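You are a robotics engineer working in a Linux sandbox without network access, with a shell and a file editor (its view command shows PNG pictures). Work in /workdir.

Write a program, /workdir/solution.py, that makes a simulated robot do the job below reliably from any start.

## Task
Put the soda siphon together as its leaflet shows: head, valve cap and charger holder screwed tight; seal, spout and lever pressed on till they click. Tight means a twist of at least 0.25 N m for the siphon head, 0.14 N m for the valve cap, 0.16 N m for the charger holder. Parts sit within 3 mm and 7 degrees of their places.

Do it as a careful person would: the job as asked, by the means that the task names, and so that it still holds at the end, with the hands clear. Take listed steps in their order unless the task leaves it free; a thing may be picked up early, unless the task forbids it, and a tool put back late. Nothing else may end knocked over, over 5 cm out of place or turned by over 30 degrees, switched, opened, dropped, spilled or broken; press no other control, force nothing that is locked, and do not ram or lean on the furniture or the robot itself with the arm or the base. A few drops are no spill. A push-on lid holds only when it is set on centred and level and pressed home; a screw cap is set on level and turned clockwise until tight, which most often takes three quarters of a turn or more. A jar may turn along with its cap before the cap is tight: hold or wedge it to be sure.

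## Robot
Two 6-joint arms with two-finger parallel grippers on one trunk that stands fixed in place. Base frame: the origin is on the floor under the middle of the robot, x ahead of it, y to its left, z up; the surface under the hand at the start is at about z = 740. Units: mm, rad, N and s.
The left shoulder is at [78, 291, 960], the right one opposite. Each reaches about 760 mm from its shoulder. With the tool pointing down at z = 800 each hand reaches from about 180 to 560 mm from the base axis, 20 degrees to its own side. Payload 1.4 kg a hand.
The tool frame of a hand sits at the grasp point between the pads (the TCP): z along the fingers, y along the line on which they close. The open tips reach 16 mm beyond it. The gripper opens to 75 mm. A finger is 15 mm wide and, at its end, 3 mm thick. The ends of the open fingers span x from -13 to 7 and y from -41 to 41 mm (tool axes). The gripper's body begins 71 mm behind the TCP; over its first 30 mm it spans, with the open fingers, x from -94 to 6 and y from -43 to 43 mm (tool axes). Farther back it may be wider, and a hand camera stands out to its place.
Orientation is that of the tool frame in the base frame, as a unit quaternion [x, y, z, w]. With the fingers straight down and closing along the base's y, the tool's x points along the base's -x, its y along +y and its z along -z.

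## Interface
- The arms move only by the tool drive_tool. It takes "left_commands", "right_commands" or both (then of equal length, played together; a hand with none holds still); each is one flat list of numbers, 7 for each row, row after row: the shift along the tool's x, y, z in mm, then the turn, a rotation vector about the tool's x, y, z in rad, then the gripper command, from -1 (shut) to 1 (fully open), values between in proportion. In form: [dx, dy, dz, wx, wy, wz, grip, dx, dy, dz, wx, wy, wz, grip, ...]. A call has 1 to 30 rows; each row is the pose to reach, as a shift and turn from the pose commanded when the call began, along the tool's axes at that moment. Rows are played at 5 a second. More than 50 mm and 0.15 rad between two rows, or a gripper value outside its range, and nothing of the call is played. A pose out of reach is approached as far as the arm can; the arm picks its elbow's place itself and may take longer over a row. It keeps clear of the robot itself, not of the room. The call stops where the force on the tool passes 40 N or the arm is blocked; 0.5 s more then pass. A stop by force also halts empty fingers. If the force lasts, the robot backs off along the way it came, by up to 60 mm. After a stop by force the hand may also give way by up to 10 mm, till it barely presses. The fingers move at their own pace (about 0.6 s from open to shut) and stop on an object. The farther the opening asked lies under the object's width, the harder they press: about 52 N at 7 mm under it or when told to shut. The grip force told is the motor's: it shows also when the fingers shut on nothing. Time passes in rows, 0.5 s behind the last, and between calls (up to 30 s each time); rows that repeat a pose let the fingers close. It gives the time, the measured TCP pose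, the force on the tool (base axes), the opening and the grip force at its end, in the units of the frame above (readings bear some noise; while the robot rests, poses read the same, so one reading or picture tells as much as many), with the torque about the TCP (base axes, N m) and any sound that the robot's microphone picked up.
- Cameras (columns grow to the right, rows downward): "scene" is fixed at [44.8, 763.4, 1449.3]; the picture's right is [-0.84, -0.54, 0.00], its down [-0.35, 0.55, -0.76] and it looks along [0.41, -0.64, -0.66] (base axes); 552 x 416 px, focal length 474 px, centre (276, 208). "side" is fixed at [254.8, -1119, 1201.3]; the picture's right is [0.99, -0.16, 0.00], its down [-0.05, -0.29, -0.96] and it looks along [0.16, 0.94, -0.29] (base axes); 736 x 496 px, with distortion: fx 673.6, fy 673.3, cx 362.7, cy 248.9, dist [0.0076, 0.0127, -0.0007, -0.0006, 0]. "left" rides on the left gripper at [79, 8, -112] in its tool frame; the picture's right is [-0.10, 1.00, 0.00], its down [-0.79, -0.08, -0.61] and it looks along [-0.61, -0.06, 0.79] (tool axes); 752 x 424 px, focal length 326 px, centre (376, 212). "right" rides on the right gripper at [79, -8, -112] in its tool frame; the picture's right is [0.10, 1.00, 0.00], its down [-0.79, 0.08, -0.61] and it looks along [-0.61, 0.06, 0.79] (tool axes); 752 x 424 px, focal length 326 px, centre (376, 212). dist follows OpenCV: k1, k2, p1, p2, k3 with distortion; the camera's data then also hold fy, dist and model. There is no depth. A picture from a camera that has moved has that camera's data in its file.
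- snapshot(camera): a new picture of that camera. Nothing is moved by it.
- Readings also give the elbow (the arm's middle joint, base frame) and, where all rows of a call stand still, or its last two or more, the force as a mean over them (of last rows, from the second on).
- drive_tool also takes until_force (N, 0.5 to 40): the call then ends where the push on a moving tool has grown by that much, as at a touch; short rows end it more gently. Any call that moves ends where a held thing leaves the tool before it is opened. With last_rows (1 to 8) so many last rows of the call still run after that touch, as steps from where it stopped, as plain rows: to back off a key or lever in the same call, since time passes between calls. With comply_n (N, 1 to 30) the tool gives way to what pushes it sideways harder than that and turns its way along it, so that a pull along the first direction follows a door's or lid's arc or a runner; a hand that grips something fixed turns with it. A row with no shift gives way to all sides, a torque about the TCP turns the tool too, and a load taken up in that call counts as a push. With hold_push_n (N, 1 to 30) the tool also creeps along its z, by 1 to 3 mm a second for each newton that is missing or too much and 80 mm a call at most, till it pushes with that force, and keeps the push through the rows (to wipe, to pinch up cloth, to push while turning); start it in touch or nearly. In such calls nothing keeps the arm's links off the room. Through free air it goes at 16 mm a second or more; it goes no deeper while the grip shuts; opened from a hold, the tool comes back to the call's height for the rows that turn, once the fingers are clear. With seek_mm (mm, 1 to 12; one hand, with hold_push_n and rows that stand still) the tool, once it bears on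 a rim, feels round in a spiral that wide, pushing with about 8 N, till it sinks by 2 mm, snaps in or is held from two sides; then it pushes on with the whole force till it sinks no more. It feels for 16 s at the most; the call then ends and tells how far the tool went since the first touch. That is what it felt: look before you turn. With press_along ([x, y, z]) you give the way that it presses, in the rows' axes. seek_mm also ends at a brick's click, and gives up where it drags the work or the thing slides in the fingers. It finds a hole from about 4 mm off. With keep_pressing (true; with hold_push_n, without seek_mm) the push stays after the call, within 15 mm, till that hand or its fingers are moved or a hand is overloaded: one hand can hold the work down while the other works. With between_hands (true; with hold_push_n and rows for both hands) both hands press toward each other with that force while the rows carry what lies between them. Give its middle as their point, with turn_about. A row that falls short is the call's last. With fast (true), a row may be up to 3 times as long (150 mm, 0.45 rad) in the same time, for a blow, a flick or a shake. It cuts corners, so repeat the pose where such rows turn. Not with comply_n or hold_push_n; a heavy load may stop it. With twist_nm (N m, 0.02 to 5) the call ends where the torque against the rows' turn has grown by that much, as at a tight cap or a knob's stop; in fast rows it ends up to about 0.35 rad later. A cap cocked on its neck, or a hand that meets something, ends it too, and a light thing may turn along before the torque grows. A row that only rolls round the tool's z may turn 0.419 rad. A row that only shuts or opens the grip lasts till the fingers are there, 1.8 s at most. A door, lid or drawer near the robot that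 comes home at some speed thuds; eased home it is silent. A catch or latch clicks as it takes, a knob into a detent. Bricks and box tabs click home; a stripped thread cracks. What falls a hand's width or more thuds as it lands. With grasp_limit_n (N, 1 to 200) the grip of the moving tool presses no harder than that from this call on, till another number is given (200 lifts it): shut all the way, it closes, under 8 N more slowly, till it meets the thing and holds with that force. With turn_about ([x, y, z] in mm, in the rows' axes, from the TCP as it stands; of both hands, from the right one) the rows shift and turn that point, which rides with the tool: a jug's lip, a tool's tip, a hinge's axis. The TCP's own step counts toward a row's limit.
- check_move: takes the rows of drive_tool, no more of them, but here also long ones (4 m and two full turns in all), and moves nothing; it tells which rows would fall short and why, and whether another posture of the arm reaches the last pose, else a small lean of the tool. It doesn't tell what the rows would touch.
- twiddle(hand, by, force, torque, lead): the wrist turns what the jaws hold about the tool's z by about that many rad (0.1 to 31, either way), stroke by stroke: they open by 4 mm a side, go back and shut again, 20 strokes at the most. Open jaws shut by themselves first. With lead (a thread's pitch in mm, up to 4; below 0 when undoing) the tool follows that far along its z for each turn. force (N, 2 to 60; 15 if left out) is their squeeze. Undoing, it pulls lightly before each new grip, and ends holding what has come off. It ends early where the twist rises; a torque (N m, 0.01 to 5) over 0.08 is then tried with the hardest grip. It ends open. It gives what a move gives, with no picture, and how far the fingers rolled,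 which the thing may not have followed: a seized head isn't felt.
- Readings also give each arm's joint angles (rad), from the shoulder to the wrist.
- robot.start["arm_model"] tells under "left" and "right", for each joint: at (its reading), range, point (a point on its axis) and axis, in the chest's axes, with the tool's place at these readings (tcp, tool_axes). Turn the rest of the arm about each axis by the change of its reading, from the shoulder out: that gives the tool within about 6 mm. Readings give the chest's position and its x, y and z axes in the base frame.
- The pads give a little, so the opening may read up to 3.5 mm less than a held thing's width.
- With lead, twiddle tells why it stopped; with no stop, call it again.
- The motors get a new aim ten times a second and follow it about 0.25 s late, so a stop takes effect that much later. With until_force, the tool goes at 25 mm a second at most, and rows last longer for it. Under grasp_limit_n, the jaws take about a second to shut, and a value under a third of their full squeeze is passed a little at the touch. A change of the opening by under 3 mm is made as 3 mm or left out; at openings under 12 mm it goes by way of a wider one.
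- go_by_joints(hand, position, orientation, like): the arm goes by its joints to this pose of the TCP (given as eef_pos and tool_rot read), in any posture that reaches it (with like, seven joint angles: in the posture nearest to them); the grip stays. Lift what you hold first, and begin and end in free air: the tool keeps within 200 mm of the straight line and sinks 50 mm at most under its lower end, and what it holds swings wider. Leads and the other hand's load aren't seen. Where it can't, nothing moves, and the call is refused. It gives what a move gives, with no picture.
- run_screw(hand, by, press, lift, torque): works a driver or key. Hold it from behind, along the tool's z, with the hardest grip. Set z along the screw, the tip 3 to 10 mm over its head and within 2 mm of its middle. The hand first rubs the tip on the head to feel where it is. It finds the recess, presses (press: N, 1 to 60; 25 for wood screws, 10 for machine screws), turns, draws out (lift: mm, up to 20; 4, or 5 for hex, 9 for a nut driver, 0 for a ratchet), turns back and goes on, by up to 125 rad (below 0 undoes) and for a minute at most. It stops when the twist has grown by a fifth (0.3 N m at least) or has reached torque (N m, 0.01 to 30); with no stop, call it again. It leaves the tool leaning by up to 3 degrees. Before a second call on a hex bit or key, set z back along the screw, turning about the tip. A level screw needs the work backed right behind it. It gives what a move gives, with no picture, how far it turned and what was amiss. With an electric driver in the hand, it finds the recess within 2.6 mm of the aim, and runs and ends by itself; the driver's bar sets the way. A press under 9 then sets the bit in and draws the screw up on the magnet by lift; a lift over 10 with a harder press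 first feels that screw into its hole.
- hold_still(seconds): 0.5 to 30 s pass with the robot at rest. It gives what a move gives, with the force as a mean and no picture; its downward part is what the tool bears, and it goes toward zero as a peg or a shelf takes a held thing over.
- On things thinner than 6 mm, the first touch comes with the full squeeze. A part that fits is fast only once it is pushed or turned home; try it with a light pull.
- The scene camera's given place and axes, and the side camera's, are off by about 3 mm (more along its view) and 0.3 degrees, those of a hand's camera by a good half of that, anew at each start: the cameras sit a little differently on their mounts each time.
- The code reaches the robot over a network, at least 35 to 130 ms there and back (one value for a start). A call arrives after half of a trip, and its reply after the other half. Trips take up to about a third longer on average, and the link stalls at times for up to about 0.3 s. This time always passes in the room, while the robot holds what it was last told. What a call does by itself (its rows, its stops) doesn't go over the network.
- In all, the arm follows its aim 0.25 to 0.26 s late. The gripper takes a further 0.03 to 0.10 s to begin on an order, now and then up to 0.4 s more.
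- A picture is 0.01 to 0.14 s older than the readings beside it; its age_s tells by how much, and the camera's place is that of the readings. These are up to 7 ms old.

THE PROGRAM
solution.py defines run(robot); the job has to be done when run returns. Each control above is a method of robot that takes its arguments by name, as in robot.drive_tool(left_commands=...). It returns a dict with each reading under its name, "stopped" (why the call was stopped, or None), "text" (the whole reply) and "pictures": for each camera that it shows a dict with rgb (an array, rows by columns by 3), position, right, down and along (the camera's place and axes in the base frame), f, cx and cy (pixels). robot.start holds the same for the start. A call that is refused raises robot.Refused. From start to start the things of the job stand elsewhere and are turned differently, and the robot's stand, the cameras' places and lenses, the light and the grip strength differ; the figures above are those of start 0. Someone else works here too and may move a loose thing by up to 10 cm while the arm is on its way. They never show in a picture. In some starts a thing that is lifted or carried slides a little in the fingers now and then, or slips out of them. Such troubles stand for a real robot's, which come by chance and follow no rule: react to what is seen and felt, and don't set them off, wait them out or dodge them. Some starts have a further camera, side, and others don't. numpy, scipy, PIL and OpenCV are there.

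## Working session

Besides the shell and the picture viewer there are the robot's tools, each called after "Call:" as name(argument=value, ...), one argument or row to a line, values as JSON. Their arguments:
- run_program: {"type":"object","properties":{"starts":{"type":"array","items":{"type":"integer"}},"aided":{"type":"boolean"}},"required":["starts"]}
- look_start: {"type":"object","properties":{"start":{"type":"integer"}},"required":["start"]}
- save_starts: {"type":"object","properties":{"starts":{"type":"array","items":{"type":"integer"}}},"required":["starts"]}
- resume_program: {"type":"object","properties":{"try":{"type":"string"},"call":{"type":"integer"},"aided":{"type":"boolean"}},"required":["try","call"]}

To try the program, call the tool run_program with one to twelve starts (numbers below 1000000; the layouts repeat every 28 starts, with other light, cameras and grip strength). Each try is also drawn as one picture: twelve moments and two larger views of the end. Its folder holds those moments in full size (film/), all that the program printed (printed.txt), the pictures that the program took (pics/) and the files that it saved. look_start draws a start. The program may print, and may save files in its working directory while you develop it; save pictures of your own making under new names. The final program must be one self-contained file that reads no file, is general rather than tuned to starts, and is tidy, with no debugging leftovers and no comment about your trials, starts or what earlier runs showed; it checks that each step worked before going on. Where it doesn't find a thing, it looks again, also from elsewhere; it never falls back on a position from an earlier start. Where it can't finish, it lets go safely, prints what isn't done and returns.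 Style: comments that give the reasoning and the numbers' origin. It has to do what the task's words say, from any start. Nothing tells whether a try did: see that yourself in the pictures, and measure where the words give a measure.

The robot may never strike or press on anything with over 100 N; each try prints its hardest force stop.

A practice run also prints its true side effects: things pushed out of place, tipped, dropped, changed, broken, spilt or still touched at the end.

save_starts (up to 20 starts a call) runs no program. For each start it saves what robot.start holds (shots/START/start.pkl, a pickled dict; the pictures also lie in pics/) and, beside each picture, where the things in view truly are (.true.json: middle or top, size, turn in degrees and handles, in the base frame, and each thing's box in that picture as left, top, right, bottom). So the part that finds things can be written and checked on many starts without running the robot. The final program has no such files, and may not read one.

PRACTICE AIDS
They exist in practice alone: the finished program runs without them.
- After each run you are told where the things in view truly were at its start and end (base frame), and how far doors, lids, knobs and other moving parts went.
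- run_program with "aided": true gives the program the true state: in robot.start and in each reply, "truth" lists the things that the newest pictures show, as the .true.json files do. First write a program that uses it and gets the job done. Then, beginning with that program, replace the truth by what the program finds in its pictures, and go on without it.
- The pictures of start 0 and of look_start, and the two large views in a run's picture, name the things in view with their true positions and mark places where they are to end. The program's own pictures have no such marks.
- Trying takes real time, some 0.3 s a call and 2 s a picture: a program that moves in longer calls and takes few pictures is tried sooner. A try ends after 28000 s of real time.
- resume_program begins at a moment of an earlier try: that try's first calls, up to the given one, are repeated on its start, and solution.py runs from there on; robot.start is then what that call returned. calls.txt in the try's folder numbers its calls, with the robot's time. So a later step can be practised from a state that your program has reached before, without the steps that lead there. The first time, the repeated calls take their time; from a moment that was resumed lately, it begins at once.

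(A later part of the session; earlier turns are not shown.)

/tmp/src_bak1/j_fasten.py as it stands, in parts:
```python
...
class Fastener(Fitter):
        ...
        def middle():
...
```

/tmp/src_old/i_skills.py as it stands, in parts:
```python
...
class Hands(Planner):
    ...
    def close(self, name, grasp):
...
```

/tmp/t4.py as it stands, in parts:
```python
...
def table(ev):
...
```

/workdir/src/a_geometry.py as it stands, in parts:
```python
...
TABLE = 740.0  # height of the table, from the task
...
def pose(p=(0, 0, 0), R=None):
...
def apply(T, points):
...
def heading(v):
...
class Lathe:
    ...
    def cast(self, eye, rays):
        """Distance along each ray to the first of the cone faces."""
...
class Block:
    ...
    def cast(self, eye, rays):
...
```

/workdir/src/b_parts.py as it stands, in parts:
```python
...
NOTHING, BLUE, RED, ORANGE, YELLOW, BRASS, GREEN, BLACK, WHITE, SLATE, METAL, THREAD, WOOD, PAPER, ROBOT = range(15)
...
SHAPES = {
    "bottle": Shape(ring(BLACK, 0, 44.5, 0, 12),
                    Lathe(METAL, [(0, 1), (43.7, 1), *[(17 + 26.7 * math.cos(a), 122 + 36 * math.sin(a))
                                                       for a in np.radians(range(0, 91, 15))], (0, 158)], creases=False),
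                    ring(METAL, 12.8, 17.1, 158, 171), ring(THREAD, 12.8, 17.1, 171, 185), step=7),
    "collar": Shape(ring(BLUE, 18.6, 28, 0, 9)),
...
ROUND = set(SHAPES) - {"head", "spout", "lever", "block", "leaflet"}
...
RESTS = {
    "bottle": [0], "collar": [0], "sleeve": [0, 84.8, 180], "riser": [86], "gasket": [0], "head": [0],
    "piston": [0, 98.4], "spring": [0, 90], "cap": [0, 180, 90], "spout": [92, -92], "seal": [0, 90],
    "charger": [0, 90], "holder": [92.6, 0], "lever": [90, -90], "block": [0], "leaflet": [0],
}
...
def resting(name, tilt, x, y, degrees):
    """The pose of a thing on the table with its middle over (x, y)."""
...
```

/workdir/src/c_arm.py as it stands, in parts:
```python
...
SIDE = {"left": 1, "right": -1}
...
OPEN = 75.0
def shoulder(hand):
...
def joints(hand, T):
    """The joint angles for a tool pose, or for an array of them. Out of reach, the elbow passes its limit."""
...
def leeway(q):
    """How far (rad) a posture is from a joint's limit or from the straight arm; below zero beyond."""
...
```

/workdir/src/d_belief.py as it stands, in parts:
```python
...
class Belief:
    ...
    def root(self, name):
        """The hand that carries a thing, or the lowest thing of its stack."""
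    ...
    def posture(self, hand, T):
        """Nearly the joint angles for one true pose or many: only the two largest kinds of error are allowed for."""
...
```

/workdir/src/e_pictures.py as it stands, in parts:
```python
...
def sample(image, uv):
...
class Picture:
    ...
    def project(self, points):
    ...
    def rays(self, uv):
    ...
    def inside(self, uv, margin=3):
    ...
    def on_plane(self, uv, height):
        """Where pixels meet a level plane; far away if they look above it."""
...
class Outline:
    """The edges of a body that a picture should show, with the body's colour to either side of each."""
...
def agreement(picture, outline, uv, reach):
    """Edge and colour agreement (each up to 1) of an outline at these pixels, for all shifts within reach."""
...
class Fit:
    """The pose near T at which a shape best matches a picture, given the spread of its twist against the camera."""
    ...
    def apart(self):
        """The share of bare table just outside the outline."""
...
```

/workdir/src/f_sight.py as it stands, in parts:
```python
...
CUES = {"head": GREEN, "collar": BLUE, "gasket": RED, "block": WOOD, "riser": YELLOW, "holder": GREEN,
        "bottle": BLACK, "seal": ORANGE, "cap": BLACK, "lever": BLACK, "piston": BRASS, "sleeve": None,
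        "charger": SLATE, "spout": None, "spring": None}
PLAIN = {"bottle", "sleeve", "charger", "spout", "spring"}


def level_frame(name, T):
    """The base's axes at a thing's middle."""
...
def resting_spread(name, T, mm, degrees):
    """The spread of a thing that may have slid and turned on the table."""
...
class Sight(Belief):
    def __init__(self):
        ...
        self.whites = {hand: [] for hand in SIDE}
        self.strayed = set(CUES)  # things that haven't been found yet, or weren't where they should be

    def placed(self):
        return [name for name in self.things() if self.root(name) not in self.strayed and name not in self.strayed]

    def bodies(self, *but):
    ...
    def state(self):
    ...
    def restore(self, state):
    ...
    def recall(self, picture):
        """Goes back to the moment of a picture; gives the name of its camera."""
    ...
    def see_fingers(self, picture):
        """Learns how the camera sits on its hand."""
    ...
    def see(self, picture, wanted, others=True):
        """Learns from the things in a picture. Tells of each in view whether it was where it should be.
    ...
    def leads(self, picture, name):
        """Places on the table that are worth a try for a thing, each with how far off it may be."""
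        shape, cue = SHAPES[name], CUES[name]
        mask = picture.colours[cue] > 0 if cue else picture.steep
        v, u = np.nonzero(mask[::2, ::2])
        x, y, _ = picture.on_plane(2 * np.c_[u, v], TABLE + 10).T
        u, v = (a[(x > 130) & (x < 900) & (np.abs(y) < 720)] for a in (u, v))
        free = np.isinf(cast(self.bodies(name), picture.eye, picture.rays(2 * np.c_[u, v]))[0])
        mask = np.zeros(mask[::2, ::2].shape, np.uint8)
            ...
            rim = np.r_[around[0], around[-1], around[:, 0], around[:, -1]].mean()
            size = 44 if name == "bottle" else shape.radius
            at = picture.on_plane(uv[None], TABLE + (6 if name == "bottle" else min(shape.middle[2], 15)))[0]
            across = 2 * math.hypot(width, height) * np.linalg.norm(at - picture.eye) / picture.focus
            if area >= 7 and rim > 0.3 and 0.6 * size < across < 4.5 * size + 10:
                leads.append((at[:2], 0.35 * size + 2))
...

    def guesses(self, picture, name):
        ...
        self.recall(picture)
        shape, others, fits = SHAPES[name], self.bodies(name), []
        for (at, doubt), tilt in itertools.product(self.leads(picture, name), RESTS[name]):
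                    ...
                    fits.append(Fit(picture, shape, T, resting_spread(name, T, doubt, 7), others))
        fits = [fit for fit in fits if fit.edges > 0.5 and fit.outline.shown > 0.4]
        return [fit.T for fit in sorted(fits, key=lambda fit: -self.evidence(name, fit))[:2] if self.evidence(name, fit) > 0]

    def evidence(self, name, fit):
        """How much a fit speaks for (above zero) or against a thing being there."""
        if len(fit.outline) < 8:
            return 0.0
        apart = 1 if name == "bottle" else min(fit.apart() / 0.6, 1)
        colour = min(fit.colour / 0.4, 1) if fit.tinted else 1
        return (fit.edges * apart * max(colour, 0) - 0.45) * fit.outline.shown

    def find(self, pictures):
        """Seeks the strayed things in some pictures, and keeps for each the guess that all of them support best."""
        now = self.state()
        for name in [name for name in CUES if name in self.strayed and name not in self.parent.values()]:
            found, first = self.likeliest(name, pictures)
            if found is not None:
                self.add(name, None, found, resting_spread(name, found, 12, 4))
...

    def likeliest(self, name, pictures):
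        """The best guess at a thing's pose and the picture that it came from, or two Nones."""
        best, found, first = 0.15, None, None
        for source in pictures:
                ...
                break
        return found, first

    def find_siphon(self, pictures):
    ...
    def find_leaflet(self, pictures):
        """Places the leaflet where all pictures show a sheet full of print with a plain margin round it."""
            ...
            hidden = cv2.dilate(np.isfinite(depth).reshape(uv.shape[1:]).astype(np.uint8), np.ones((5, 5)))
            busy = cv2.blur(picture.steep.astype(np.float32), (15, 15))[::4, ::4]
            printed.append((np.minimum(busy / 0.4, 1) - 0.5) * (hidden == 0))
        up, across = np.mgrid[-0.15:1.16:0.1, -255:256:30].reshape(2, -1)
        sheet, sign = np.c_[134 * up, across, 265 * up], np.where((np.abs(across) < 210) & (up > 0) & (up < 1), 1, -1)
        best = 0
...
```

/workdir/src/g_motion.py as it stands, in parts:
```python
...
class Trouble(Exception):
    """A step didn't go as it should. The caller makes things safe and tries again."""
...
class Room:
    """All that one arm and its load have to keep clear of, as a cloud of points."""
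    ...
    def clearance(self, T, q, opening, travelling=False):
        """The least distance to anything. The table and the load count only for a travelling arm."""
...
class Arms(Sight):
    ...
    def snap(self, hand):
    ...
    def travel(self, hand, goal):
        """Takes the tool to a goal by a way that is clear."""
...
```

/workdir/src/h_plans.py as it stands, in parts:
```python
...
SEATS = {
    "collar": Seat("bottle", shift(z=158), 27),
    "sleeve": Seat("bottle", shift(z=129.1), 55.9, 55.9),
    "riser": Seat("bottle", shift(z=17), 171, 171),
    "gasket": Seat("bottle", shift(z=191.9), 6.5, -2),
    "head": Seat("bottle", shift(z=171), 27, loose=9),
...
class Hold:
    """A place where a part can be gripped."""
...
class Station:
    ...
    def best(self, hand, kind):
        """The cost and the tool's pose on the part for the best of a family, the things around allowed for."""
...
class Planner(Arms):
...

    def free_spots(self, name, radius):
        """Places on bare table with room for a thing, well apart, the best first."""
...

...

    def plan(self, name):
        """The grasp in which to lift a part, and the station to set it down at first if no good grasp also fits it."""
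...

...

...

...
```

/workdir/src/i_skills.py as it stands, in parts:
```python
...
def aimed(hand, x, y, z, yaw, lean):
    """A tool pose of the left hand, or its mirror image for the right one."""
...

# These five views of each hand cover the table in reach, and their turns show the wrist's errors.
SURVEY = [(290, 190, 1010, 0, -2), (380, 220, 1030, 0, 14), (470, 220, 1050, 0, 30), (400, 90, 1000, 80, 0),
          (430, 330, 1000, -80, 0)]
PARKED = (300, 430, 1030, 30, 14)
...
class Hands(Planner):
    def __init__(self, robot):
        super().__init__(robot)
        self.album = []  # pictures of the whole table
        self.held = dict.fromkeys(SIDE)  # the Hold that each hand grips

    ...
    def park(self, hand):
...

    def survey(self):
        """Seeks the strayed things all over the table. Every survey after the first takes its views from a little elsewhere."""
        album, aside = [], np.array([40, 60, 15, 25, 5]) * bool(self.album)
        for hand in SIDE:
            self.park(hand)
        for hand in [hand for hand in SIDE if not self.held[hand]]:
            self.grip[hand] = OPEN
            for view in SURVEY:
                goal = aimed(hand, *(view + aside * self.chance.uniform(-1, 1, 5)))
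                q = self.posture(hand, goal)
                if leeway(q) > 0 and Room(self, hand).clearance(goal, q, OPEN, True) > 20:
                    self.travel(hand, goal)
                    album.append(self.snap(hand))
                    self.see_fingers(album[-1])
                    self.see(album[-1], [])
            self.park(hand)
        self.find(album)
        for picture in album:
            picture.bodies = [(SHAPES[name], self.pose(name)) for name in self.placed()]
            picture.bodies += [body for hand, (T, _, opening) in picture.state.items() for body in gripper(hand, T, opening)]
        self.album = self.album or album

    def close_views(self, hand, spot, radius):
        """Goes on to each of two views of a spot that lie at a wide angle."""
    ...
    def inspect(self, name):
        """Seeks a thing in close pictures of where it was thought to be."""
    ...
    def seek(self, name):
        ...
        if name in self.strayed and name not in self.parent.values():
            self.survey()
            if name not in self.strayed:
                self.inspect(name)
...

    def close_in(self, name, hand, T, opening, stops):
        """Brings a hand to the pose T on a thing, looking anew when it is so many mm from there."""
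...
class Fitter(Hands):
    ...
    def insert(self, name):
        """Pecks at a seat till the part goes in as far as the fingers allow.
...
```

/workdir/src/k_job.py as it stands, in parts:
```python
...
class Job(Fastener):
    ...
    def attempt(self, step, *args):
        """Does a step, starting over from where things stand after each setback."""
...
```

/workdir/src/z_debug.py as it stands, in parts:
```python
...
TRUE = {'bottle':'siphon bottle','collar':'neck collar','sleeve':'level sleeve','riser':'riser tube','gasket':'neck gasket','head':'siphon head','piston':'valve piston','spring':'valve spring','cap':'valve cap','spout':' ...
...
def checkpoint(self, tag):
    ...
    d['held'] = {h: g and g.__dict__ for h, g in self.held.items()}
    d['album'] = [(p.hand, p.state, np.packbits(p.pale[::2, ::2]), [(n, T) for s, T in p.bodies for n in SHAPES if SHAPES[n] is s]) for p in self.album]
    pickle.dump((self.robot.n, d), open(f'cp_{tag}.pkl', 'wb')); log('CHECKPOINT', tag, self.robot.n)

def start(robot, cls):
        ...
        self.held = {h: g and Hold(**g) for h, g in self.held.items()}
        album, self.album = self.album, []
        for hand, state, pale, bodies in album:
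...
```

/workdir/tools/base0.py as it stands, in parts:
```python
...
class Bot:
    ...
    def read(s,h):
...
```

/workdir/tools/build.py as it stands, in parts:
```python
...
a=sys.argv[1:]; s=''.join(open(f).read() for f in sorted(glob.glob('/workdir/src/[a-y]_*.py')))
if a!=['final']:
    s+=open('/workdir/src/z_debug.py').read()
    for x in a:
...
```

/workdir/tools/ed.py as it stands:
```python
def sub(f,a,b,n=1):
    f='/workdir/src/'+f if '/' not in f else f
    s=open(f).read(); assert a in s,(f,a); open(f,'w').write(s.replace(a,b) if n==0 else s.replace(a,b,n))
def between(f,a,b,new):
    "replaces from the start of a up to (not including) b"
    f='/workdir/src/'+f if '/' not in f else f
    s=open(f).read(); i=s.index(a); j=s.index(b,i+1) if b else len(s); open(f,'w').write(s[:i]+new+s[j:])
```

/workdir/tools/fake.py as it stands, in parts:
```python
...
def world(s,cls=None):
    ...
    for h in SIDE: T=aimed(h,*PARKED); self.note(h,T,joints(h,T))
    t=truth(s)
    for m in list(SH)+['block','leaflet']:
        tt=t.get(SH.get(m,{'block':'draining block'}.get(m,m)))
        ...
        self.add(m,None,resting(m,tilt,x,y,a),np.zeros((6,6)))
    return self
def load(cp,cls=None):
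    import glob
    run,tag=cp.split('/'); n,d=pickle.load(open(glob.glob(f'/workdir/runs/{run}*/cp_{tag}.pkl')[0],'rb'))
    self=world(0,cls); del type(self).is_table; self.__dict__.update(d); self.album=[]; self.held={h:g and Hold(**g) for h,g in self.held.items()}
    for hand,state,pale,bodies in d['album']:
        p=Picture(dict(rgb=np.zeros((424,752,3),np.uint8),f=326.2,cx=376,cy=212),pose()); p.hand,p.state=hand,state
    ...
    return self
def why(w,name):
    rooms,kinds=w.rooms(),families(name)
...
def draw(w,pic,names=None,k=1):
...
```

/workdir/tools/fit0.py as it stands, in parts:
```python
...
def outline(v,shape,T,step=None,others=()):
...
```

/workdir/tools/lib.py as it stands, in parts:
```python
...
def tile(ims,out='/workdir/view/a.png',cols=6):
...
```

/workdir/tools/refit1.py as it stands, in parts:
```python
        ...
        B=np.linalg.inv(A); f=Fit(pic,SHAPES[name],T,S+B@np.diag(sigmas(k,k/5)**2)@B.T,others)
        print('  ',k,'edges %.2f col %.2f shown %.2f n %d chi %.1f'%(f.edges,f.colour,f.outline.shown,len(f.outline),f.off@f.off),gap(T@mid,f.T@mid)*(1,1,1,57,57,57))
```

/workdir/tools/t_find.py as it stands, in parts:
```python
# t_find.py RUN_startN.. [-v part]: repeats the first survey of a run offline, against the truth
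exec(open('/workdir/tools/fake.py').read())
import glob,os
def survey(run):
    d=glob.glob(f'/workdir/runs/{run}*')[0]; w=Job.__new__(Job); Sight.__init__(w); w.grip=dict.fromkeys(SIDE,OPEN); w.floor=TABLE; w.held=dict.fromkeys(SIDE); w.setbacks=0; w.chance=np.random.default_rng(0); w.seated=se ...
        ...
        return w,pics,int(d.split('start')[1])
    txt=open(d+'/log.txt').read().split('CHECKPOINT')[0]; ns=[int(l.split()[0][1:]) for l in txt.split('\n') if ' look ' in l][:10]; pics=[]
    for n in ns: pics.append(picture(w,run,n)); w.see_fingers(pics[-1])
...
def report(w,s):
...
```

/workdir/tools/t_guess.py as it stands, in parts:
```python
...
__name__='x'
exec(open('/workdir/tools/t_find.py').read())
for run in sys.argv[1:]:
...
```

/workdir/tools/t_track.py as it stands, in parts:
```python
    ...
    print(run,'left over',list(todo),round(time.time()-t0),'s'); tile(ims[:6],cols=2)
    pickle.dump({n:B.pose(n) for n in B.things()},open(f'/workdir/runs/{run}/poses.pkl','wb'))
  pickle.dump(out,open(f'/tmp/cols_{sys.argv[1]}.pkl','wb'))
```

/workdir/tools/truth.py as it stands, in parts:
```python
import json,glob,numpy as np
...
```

```bash
cd /workdir; export OPENBLAS_NUM_THREADS=1; rm -rf /tmp/src_bak3; cp -r src /tmp/src_bak3; python - <<'EOF'
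exec(open('tools/ed.py').read())
f='f_sight.py'
sub(f,'''PLAIN = {"bottle", "sleeve", "charger", "spout", "spring"}
''','''PLAIN = {"bottle", "sleeve", "charger", "spout", "spring"}
CELL = 10
PLACES = np.mgrid[150:801:CELL, -600:601:CELL].transpose(1, 2, 0)  # a grid over the table
''')
sub(f,'''        self.strayed = set(CUES)  # things that haven't been found yet, or weren't where they should be
''','''        self.strayed = set(CUES)  # things that haven't been found yet, or weren't where they should be
        self.support = {}  # how well the pictures bore out each find
        self.top = None  # which of the places are table, with nothing unknown on them
''')
sub(f,'''        u, v = (a[(x > 130) & (x < 900) & (np.abs(y) < 720)] for a in (u, v))
''','''        # A tall thing at the end of the arms' reach hides the table some way beyond.
        u, v = (a[(x > 130) & (np.hypot(x - 60, np.abs(y) - 300) < 830) & (np.abs(y) < 720)] for a in (u, v))
''')
between(f,"    def evidence(","    def find(self","""    def evidence(self, name, fit):
        \"\"\"How much a fit speaks for (above zero) or against a thing being there.

        A true fit finds 65 to 95 % of its edges, one on print or on another thing 50 to 65 %. It also has its
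        colour and bare table beside it, though less surely: black and metal shine, and things stand close.
        \"\"\"
        if len(fit.outline) < 8:
            return 0.0
        crowded = 0 if name == "bottle" else max(0.55 - fit.apart(), 0)
        faded = np.clip(0.45 - fit.colour, 0, 0.45) if fit.tinted else 0
        return max(fit.edges - 0.55 - crowded - faded, -0.25) * fit.outline.shown

""")
sub(f,"            found, first = self.likeliest(name, pictures)\n","            self.support[name], found, first = self.likeliest(name, pictures)\n")
sub(f,'"""The best guess at a thing\'s pose and the picture that it came from, or two Nones."""\n        best, found, first = 0.15, None, None','"""The evidence for the best guess at a thing\'s pose, that guess or None, and the picture it came from."""\n        best, found, first = 0.1, None, None')
sub(f,"        return found, first\n","        return best, found, first\n")
sub(f,'''            if area >= 7 and rim > 0.3 and 0.6 * size < across < 4.5 * size + 10:''','''            if area >= 7 and rim > 0.3 and 0.6 * size < across < 4.5 * size + 10:''')
sub(f,'''        fits = [fit for fit in fits if fit.edges > 0.5 and fit.outline.shown > 0.4]
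''','''        fits = [fit for fit in fits if fit.outline.shown > 0.4]
''')
open('src/f_sight.py','a').write('''
    def find_table(self, pictures):
        """Takes the table for the hull of the largest pale patch. The floor is red, but for its thin joints."""
        now, votes = self.state(), np.zeros(PLACES.shape[:2])
        for picture in pictures:
            self.recall(picture)
            uv = picture.project(np.insert(PLACES, 2, TABLE, axis=2))
            free = np.isinf(cast(self.bodies(), picture.eye, picture.rays(uv.reshape(-1, 2)))[0]).reshape(votes.shape)
            votes += (free & picture.inside(uv)) * (sample(picture.pale.astype(np.float32), uv) - 0.5)
        self.restore(now)
        pale, other = (cv2.morphologyEx(np.uint8(mask), cv2.MORPH_OPEN, np.ones((3, 3))) for mask in (votes > 0, votes < 0))
        _, labels, sizes, _ = cv2.connectedComponentsWithStats(pale)
        hull = cv2.convexHull(cv2.findNonZero(np.uint8(labels == 1 + sizes[1:, -1].argmax())))
        self.top = cv2.fillConvexPoly(np.zeros_like(pale), hull, 1) > other
''')
f='h_plans.py'
between(f,"    def free_spots(","    def plan(",'''    def leeway_on_table(self, name):
        """For each of the places, how far it is from the table's edge and from the nearest other thing."""
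        things = cKDTree(np.vstack([apply(self.pose(other), SHAPES[other].skin)[:, :2]
                                    for other in self.things() if self.root(other) != name]))
        return CELL * (cv2.distanceTransform(np.uint8(self.top), cv2.DIST_L2, 5) - 0.5), things.query(PLACES)[0]

    def free_spots(self, name, radius):
        """Places on bare table with room for a thing, well apart, the best first."""
        inland, free = self.leeway_on_table(name)
        costs = np.maximum(65 + radius - free, 0) ** 2 / 900
        costs += np.linalg.norm((PLACES - (320 if name == "bottle" else 390, 0)) * (1, 0.8), axis=2) / 40
        if name == "bottle":
            # Up at the head, the fingers can point down only within 385 mm of a shoulder.
            costs += np.maximum(np.linalg.norm(np.abs(PLACES) - shoulder("left")[:2], axis=2) - 370, 0) / 15
        costs[(np.minimum(free, inland) < radius + 15) | (PLACES[..., 0] < 250)] = np.inf
        while np.isfinite(costs).any():
            spot = PLACES.reshape(-1, 2)[costs.argmin()]
            costs[np.linalg.norm(PLACES - spot, axis=2) < 90] = np.inf
            yield spot

''')
f='i_skills.py'
sub(f,"# These five views","# These six views")
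sub(f,"          (430, 330, 1000, -80, 0)]","          (430, 330, 1000, -80, 0), (330, 300, 995, 90, -12)]")
sub(f,"        self.album = []  # pictures of the whole table\n","")
between(f,"    def survey(","    def close_views(",'''    def survey(self):
        """Seeks the strayed things all over the table. Every survey after the first takes its views from a little elsewhere."""
        pictures, aside = [], np.array([40, 60, 15, 25, 5]) * bool(self.support)
        for hand in SIDE:
            self.park(hand)
        for hand in [hand for hand in SIDE if not self.held[hand]]:
            self.grip[hand] = OPEN
            for view in SURVEY:
                goal = aimed(hand, *(view + aside * self.chance.uniform(-1, 1, 5)))
                q = self.posture(hand, goal)
                if leeway(q) > 0 and Room(self, hand).clearance(goal, q, OPEN, True) > 20:
                    self.travel(hand, goal)
                    pictures.append(self.snap(hand))
                    self.see_fingers(pictures[-1])
                    self.see(pictures[-1], [])
            self.park(hand)
        self.find(pictures)
        return pictures

''')
between(f,"        self.survey()\n        if \"leaflet\" not in","    def close_in(",'''        pictures = self.survey()
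        if self.top is None:
            self.find_leaflet(pictures)
            self.find_table(pictures)
        if "bottle" not in self.strayed:
            self.floor = TABLE
            for name in SEATS:
                if name not in self.strayed and self.support[name] < 0.6:
                    self.inspect(name)
                    self.support[name] = 1
        if missing := sorted(self.strayed - {"block"}):
            raise Trouble(f"the {missing[0]} is nowhere to be seen")

''')
f='z_debug.py'
sub(f,"    d['album'] = [(p.hand, p.state, np.packbits(p.pale[::2, ::2]), [(n, T) for s, T in p.bodies for n in SHAPES if SHAPES[n] is s]) for p in self.album]\n","")
between(f,"        album, self.album = self.album, []","        return self\n    return cls(Spy","")
between('/workdir/tools/fake.py',"def load(cp","def why(",'''def load(cp,cls=None):
    import glob
    run,tag=cp.split('/'); n,d=pickle.load(open(sorted(glob.glob(f'/workdir/runs/{run}*/cp_{tag}.pkl'))[0],'rb'))
    self=world(0,cls); self.__dict__.update(d); self.held={h:g and Hold(**g) for h,g in self.held.items()}; return self
''')
sub('/workdir/tools/fake.py',"    t=truth(s)\n","    t=truth(s); self.top=PLACES[...,0]>200\n")
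sub('/workdir/tools/t_find.py',"[:10]; pics=[]","[:(10 if run<'040' else 12)]; pics=[]")
EOF
cat > tools/exp_begin.py <<'EOF'
@brief
def run(robot):
    self = start(robot, Job); self.attempt(self.begin); checkpoint(self, 'begun')
    out = []
    for m in ['bottle', *SEATS]:
        t = self.robot.truth.get(TRUE[m]); e = t and np.linalg.norm((apply(self.pose(m), SHAPES[m].middle) - t['centre'])[:2])
        if not t or e > 22: out.append(f'{m} {e}')
    print('BAD', out, 'calls', self.robot.n, 'edge', PLACES[self.top[:, 60].argmax(), 0, 0])
EOF
python tools/t_find.py 039_start2803 039_start2806 & python tools/t_find.py 010_start2800 010_start2823; wait; python tools/build.py tools/exp_begin.py
```

```text
039_start2803 19 s []
010_start2800 49 s ['bottle MISSING']
039_start2806 33 s []
010_start2823 22 s []
```

```bash
cd /workdir; export OPENBLAS_NUM_THREADS=1; python tools/t_find.py 010_start2800 -v bottle 2>&1 | cut -c1-220; python -c "
import sys; sys.path.insert(0,'tools')
from truth import *
print(truth(0)['siphon bottle']['centre'])"
```

```text
0 leads [array([316., 199.]), array([ 290., -193.]), array([323., -59.]), array([371.,  73.]), array([424., 398.]), array([421., 226.]), array([ 372., -204.]), array([ 369., -326.]), array([ 413., -325.]), array([469., 1
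1 leads [array([393.,  66.]), array([432., 240.]), array([432., 400.]), array([ 380., -186.]), array([436., 154.]), array([490., 411.]), array([507., -40.]), array([511., 165.]), array([539., 127.]), array([ 534., -323.]
2 leads [array([819., 335.]), array([736., 260.]), array([726.,  -7.]), array([ 775., -117.]), array([785.,  59.]), array([ 783., -149.]), array([818., -49.]), array([840., 284.]), array([845., 183.]), array([845.,  83.]
3 leads [array([703., -17.]), array([372.,  73.]), array([724.,  -7.]), array([787.,  -5.]), array([406., 141.]), array([834.,  54.]), array([744.,  79.]), array([781.,  82.]), array([294., 222.]), array([432., 295.]), a
4 leads [array([271., 335.]), array([220., 261.]), array([433., 228.]), array([730., 243.]), array([211., 163.]), array([821., 236.]), array([763., 217.]), array([288., 159.]), array([852., 190.]), array([822., 160.]), a
5 leads [array([309., 189.]), array([322., 253.]), array([ 374., -203.]), array([397., 151.]), array([455., 327.]), array([ 481., -109.]), array([572., -34.]), array([591., 130.]), array([594., 498.]), array([587., 409.]
6 leads [array([ 443., -106.]), array([415., 141.]), array([512., -33.]), array([527., -97.]), array([588., 134.]), array([697.,  23.]), array([735., 278.]), array([780., -73.]), array([788., 205.]), array([789., 119.]),
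7 leads [array([ 704., -113.]), array([701.,  -8.]), array([692., 223.]), array([722.,   0.]), array([773., -76.]), array([781., 116.]), array([813.,  33.]), array([837., 109.]), array([840., 186.]), array([839., 211.]),
8 leads [array([328., -62.]), array([698.,  28.]), array([497., -46.]), array([729.,   5.]), array([803.,  -2.]), array([ 289., -193.]), array([767., -90.]), array([838., -62.]), array([839., -78.]), array([ 373., -192.]
9 leads [array([ 293., -345.]), array([ 723., -338.]), array([ 797., -337.]), array([ 494., -113.]), array([802., -98.]), array([413., 148.]), array([610., 160.])]
010_start2800 52 s ['bottle MISSING']
[414.0, 175.0, 832.0]
```

```bash
cd /workdir; export OPENBLAS_NUM_THREADS=1; cat > /tmp/t1.py <<'EOF'
__name__='x'
exec(open('/workdir/tools/t_find.py').read())
w,pics,s=survey('010_start2800'); w.strayed=set(['head','collar','gasket','block','riser','holder']); w.find(pics); w.strayed={'bottle'}
ims=[]
for i,p in enumerate(pics):
    w.recall(p); T=resting('bottle',0,408,175,0)
    f=Fit(p,SHAPES['bottle'],T,resting_spread('bottle',T,10,7),w.bodies())
    print(i,f.T[:3,3],'n',len(f.outline),'edges %.2f col %.2f shown %.2f'%(f.edges,f.colour,f.outline.shown),round(w.evidence('bottle',f),2))
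    im=p.rgb.copy()
    for u in f.outline.uv: cv2.circle(im,(int(u[0]),int(u[1])),1,(255,0,255),-1)
    if i in (0,3,5,8): ims.append(im[::-1,::-1])
tile(ims,cols=2)
EOF
rm -f view/a.png; python /tmp/t1.py
```

```text
0 [414.31 175.07 740.  ] n 308 edges 0.74 col 0.09 shown 1.00 0.19
1 [414.36 174.79 740.  ] n 273 edges 0.75 col 0.01 shown 0.86 0.18
2 [408. 175. 740.] n 0 edges 0.00 col 0.00 shown 0.00 0.0
3 [414.   173.52 740.  ] n 328 edges 0.67 col 0.01 shown 1.00 0.12
4 [413.88 175.76 740.  ] n 301 edges 0.69 col -0.02 shown 1.00 0.14
5 [415.94 178.74 740.  ] n 205 edges 0.47 col 0.21 shown 0.90 -0.07
6 [415.66 183.15 740.  ] n 63 edges 0.63 col 0.46 shown 0.25 0.02
7 [408. 175. 740.] n 0 edges 0.00 col 0.00 shown 0.00 0.0
8 [408. 175. 740.] n 0 edges 0.00 col 0.00 shown 0.00 0.0
9 [412.47 184.11 740.  ] n 65 edges 0.94 col 0.54 shown 0.33 0.13
```

View /workdir/view/a.png

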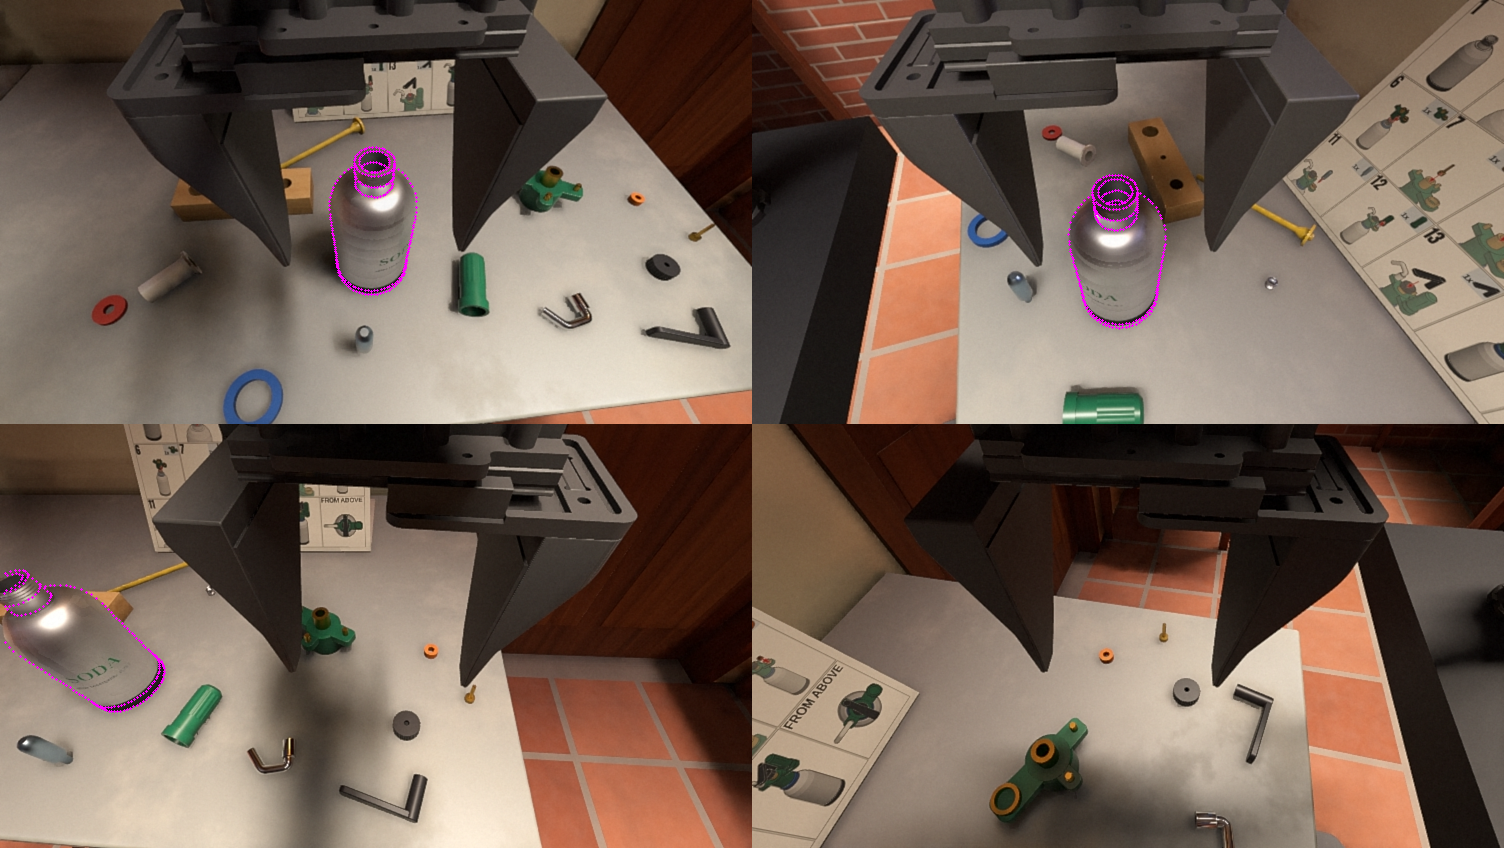

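```bash
cd /workdir; export OPENBLAS_NUM_THREADS=1; python - <<'EOF'
exec(open('tools/ed.py').read())
f='f_sight.py'
sub(f,'''        shape, cue = SHAPES[name], CUES[name]
''','''        shape, cue = SHAPES[name], CUES[name]
        if name == "bottle":  # it mirrors the room, but is large enough to be tried everywhere
            places = PLACES[8::5, ::5].reshape(-1, 2)
            return [(at, 15) for at in places[picture.inside(picture.project(np.insert(places, 2, TABLE + 90, axis=1)))]]
''')
sub(f,'''            size = 44 if name == "bottle" else shape.radius
            at = picture.on_plane(uv[None], TABLE + (6 if name == "bottle" else min(shape.middle[2], 15)))[0]
''','''            at = picture.on_plane(uv[None], TABLE + min(shape.middle[2], 15))[0]
''')
sub(f,'''0.6 * size < across < 4.5 * size + 10:
                leads.append((at[:2], 0.35 * size + 2))''','''0.6 * shape.radius < across < 4.5 * shape.radius + 10:
                leads.append((at[:2], 0.35 * shape.radius + 2))''')
sub(f,'"bottle": BLACK, "seal"','"bottle": None, "seal"')
between(f,"        shape, others, fits = SHAPES[name], self.bodies(name), []","        fits = [fit for fit in fits if fit.outline.shown",'''        shape, others, starts = SHAPES[name], self.bodies(name), []
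        for (at, doubt), tilt in itertools.product(self.leads(picture, name), RESTS[name]):
            tried = []
            for degrees in [0] if name in ROUND and tilt % 180 == 0 else range(0, 360, 10 if shape.radius > 60 else 20):
                T = resting(name, tilt, *at, degrees)
                outline = Outline(picture, shape, T, others if shape.radius > 90 else [])
                if len(outline) >= 8 and outline.shown > 0.4:
                    reach = int(2 * doubt * picture.focus / np.linalg.norm(T[:3, 3] - picture.eye))
                    tried.append((sum(agreement(picture, outline, outline.uv, min(reach, 70))).max(), T, doubt))
            starts += sorted(tried, key=lambda entry: -entry[0])[:2 if tilt == RESTS[name][0] else 1]
        fits = [Fit(picture, shape, T, resting_spread(name, T, doubt, 7), others)
                for score, T, doubt in sorted(starts, key=lambda entry: -entry[0])[:20] if score > 0.2]
''')
EOF
cat > /tmp/t1.py <<'EOF'
__name__='x'
exec(open('/workdir/tools/t_find.py').read())
for run in sys.argv[1:]:
    w,pics,s=survey(run); t0=time.time(); w.find(pics); print(run,round(time.time()-t0),report(w,s),{m:round(float(v),1) for m,v in w.support.items() if v<0.7},flush=True)
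EOF
python /tmp/t1.py 039_start2802 039_start2803 039_start2806 010_start2800 010_start2801 010_start2803 & python /tmp/t1.py 010_start2804 010_start2808 010_start2809 010_start2811 010_start2814 010_start2823 010_start2824; wait
```

```text
010_start2804 31 [] {}
039_start2802 33 [] {'bottle': 0.6}
039_start2803 27 [] {'sleeve': 0.4}
010_start2808 33 ['lever MISSING'] {'lever': 0.1, 'piston': 0.2, 'spring': 0.4}
010_start2809 28 [] {}
039_start2806 38 [] {'collar': 0.7, 'gasket': 0.4}
010_start2811 45 [] {'head': 0.7}
010_start2800 67 [] {'head': 0.5, 'sleeve': 0.4, 'spout': 0.6}
010_start2814 39 [] {'piston': 0.5}
010_start2823 34 [] {}
010_start2801 52 [] {'head': 0.7, 'lever': 0.6}
010_start2803 20 ['spring off 573'] {'sleeve': 0.5}
010_start2824 44 [] {'lever': 0.5}
```

```bash
cd /workdir; export OPENBLAS_NUM_THREADS=1; python tools/t_find.py 010_start2803 -v spring 2>&1 | grep -v leads | cut -c1-200;  python -c "
import sys; sys.path.insert(0,'tools')
from truth import *
print({n:t['centre'] for n,t in truth(3).items()})"
```

```text
    [317.  52. 740.] 0 sum 0.82 [0.31 0.   0.   0.   0.2  0.3  0.   0.   0.   0.  ]
    [323.  56. 746.] 90 sum 0.29 [ 0.18  0.    0.    0.    0.13 -0.01  0.    0.    0.    0.  ]
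    [582. 169. 746.] 90 sum 0.26 [ 0.08  0.17  0.2  -0.19  0.    0.    0.    0.    0.    0.  ]
    [794. 446. 746.] 90 sum 0.1 [0.  0.  0.1 0.  0.  0.  0.  0.  0.  0. ]
    [307. 200. 746.] 90 sum -0.06 [ 0.03  0.    0.    0.    0.   -0.09  0.    0.    0.    0.  ]
    [316.  53. 740.] 0 sum 0.68 [0.17 0.   0.   0.   0.24 0.27 0.   0.   0.   0.  ]
    [310.  56. 746.] 90 sum 0.44 [0.1  0.   0.   0.   0.12 0.21 0.   0.   0.   0.  ]
    [882.  92. 746.] 90 sum 1.22 [0.   0.32 0.32 0.12 0.09 0.   0.   0.37 0.   0.  ]
    [ 216. -265.  746.] 90 sum -0.25 [ 0.    0.    0.    0.    0.    0.    0.    0.   -0.25  0.  ]
010_start2803 22 s ['spring off 573']
{'siphon bottle': [605.0, 203.0, 832.0], 'neck collar': [450.0, 470.0, 744.0], 'level sleeve': [373.0, 455.0, 769.0], 'riser tube': [426.0, 222.0, 750.0], 'neck gasket': [667.0, 449.0, 743.0], 'valve piston': [700.0, 101.0, 758.0], 'valve spring': [317.0, 50.0, 746.0], 'gas charger': [317.0, 111.0, 772.0], 'siphon head': [472.0, 85.0, 771.0], 'valve cap': [506.0, -65.0, 747.0], 'inlet seal': [306.0, 194.0, 745.0], 'charger holder': [663.0, -96.0, 756.0], 'siphon spout': [375.0, 5.0, 747.0], 'siphon lever': [418.0, -119.0, 749.0], 'draining block': [576.0, 390.0, 759.0]}
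```

```bash
cd /workdir; export OPENBLAS_NUM_THREADS=1; python - <<'EOF'
exec(open('tools/ed.py').read())
f='f_sight.py'
sub(f,'''    def find(self, pictures):
        """Seeks the strayed things in some pictures, and keeps for each the guess that all of them support best."""
        now = self.state()
        for name in [name for name in CUES if name in self.strayed and name not in self.parent.values()]:
''','''    def find(self, pictures, names=CUES):
        """Seeks strayed things in some pictures, and keeps for each the guess that all of them support best."""
        now = self.state()
        for name in [name for name in names if name in self.strayed and name not in self.parent.values()]:
''')
f='i_skills.py'
sub(f,'''        """Seeks the strayed things all over the table. Every survey after the first takes its views from a little elsewhere."""''','''        """Pictures of the whole table. Every survey after the first takes them from a little elsewhere."""''')
sub(f,"        self.find(pictures)\n        return pictures\n","        return pictures\n")
sub(f,"            self.survey()\n            if name not in","            self.find(self.survey())\n            if name not in")
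sub(f,'''        if self.top is None:
            self.find_leaflet(pictures)
            self.find_table(pictures)
''','''        if self.top is None:
            # The boldest things set the cameras right. The leaflet comes next, as its print may pass for a small part.
            self.find(pictures, list(CUES)[:7])
            self.find_leaflet(pictures)
        self.find(pictures)
        self.find_table(pictures)
''')
sub('/workdir/tools/t_find.py',"        w.find(pics); print(run","        w.find(pics,list(CUES)[:7]); w.find_leaflet(pics); w.find(pics); print(run")
EOF
python tools/t_find.py 010_start2803; python tools/build.py tools/exp_begin.py
```

```text
010_start2803 20 s ['spring off 573']
```

```bash
cd /workdir; export OPENBLAS_NUM_THREADS=1; cat > /tmp/t1.py <<'EOF'
__name__='x'
exec(open('/workdir/tools/t_find.py').read())
w,pics,s=survey('010_start2803'); w.find(pics,list(CUES)[:7]); w.find_leaflet(pics); w.find(pics); print(w.pose('leaflet'),w.pose('spring')[:3,3])
tile([draw(w,pics[i]) for i in (1,2,7,3)],cols=2)
EOF
rm -f view/a.png; python /tmp/t1.py
```

```text
[[   0.98    0.17    0.    458.77]
 [  -0.17    0.98    0.   -454.6 ]
 [   0.      0.      1.    740.  ]
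 [   0.      0.      0.      1.  ]] [885.88  97.56 745.73]
```

View /workdir/view/a.png

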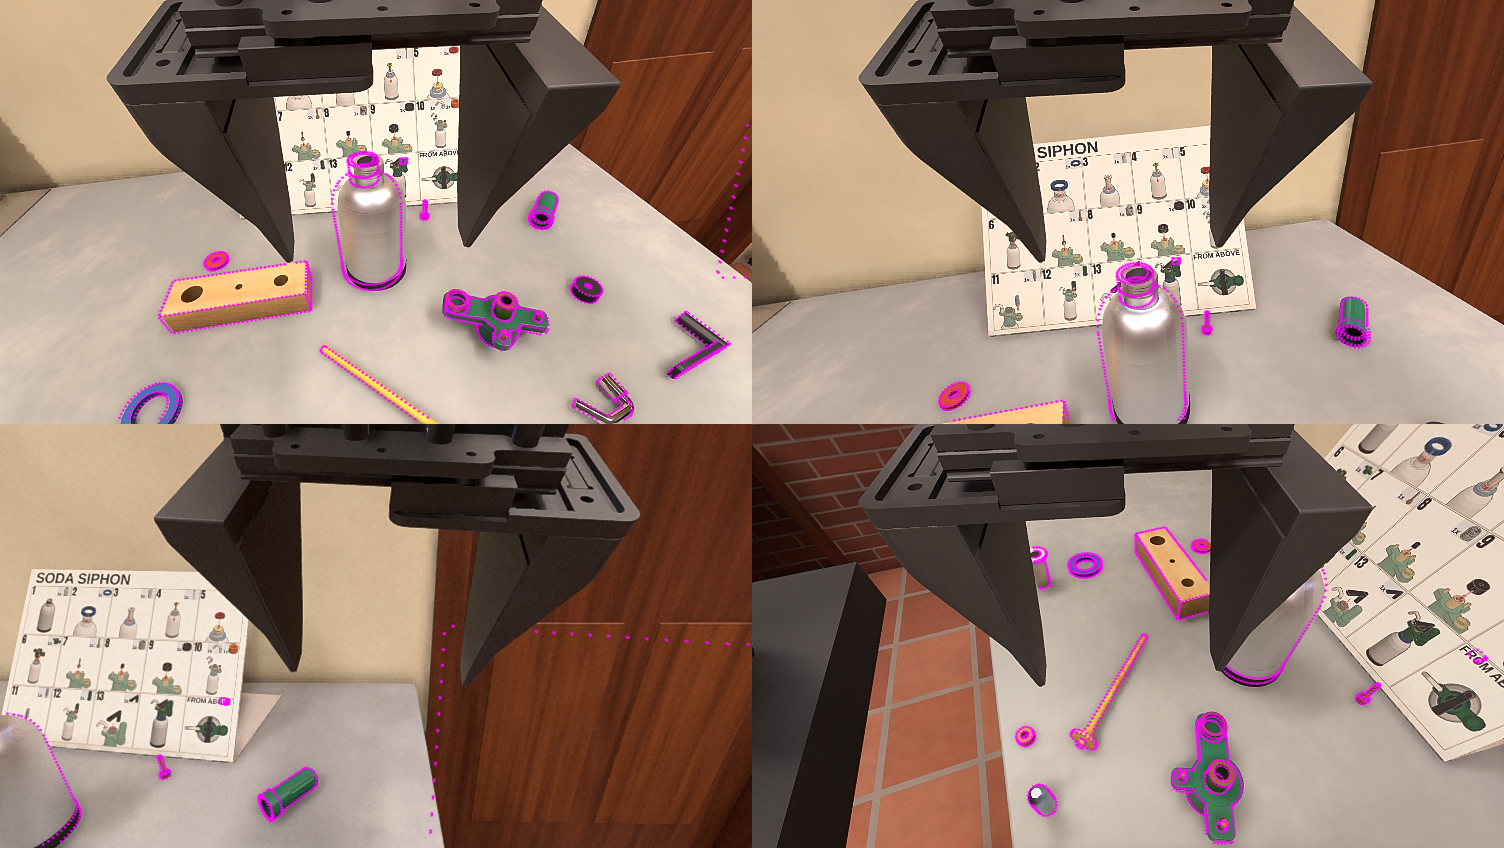

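```bash
cd /workdir; export OPENBLAS_NUM_THREADS=1; python - <<'EOF'
exec(open('tools/ed.py').read())
f='f_sight.py'
sub(f,'''            busy = cv2.blur(picture.steep.astype(np.float32), (15, 15))[::4, ::4]
            printed.append((np.minimum(busy / 0.4, 1) - 0.5) * (hidden == 0))
''','''            busy, pale = (cv2.blur(np.float32(mask), (15, 15))[::4, ::4] for mask in (picture.steep, picture.pale))
            hidden[[0, -1]] = hidden[:, [0, -1]] = 1  # what lies outside a picture has no vote
            printed.append((np.minimum(busy / 0.4, 1) * np.minimum(pale / 0.25, 1) - 0.5) * (hidden == 0))
''')
sub(f,'''np.where((np.abs(across) < 210) & (up > 0) & (up < 1), 1, -1)''','''np.where((np.abs(across) < 210) & (up > 0) & (up < 1), 1, -0.6)''')
EOF
cat > /tmp/t1.py <<'EOF'
__name__='x'
exec(open('/workdir/tools/t_find.py').read())
for run in sys.argv[1:]:
    w,pics,s=survey(run); w.find(pics,list(CUES)[:6]); w.find_leaflet(pics); T=w.pose('leaflet'); d=glob.glob(f'/workdir/runs/{run}*')[0]
    tp=pickle.load(open(d+'/poses.pkl','rb')).get('leaflet') if os.path.exists(d+'/poses.pkl') else None
    print(run,T[:2,3].round(),round(heading(T[:3,0])),tp is not None and (tp[:2,3].round(),round(heading(tp[:3,0]))),flush=True)
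EOF
python /tmp/t1.py 039_start2802 039_start2803 039_start2806 010_start2800 010_start2801 010_start2803 & python /tmp/t1.py 010_start2804 010_start2808 010_start2809 010_start2811 010_start2814 010_start2823 010_start2824; wait
```

```text
039_start2802 [759. 212.] 0 False
010_start2804 [777.  53.] 2 False
039_start2803 [728. 240.] -14 False
010_start2808 [ 785. -191.] -48 (array([ 798., -187.]), -49)
010_start2809 [671. 197.] 4 (array([678., 184.]), 8)
039_start2806 [759. -35.] 2 False
010_start2811 [808.  58.] -6 False
010_start2800 [708.  83.] -2 (array([710.,  75.]), 1)
010_start2814 [690.  -6.] -6 (array([689.,  -5.]), -8)
010_start2801 [ 767. -410.] 40 False
010_start2823 [803.  27.] -2 False
010_start2803 [746. 233.] -10 (array([751., 220.]), -6)
010_start2824 [ 740. -164.] 0 False
```

```bash
cd /workdir; export OPENBLAS_NUM_THREADS=1; cat > /tmp/t2.py <<'EOF'
__name__='x'
exec(open('/workdir/tools/t_find.py').read())
w,pics,s=survey('010_start2801'); w.find(pics,list(CUES)[:6]); w.find_leaflet(pics)
tile([cv2.resize(draw(w,pics[i]),None,fx=0.66,fy=0.66,interpolation=cv2.INTER_AREA) for i in (1,2,4,6,7,8)],cols=3)
EOF
rm -f view/a.png; python /tmp/t2.py
```

```text
(no output)
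```

View /workdir/view/a.png

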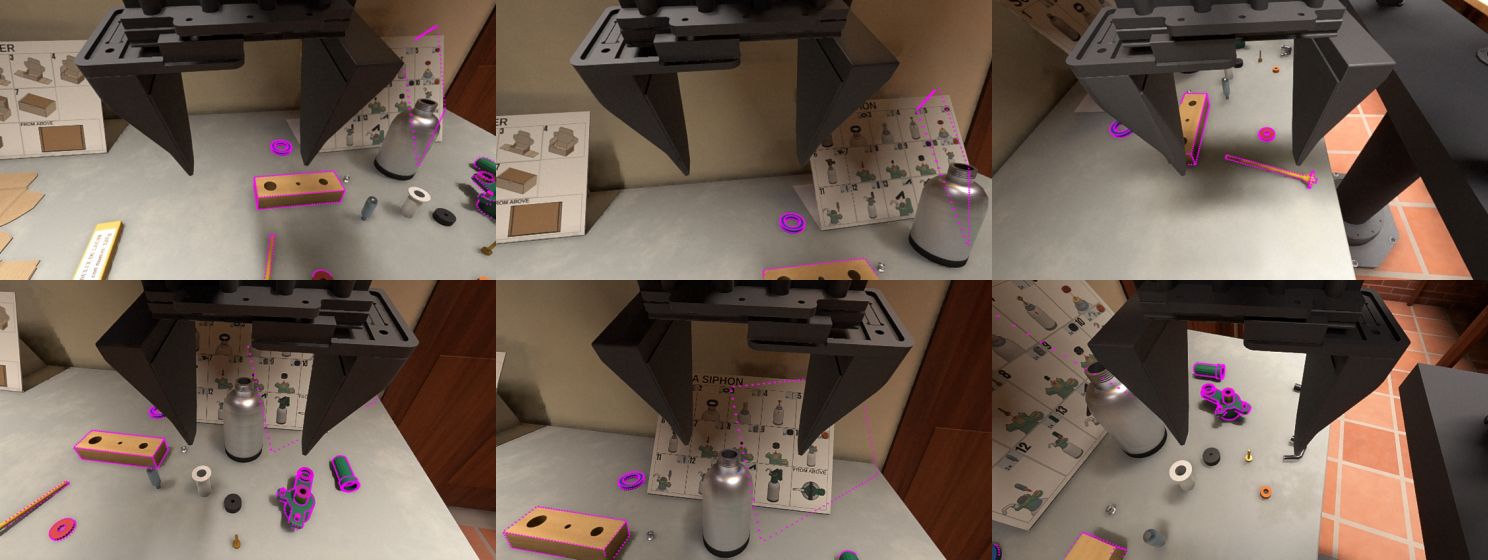

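```bash
cd /workdir; export OPENBLAS_NUM_THREADS=1; cat > /tmp/t2.py <<'EOF'
__name__='x'
exec(open('/workdir/tools/t_find.py').read())
ims=[]
for run,ii in (('010_start2801',(2,7,8)),('010_start2803',(2,7,9))):
    w,pics,s=survey(run)
    for i in ii:
        p=pics[i]; busy=cv2.blur(np.float32(p.steep),(15,15)); hsv=cv2.cvtColor(cv2.blur(p.smooth,(15,15))/np.float32(np.median(w.whites[p.hand],axis=0)),cv2.COLOR_RGB2HSV)
        ims.append(cv2.resize(np.uint8(np.clip(np.dstack([hsv[...,1]*255/0.7,busy*255/0.6,cv2.blur(np.float32(p.pale),(15,15))*120]),0,255))[::-1,::-1],None,fx=0.66,fy=0.66,interpolation=cv2.INTER_AREA))
tile(ims,cols=3)
EOF
rm -f view/a.png; python /tmp/t2.py
```

```text
(no output)
```

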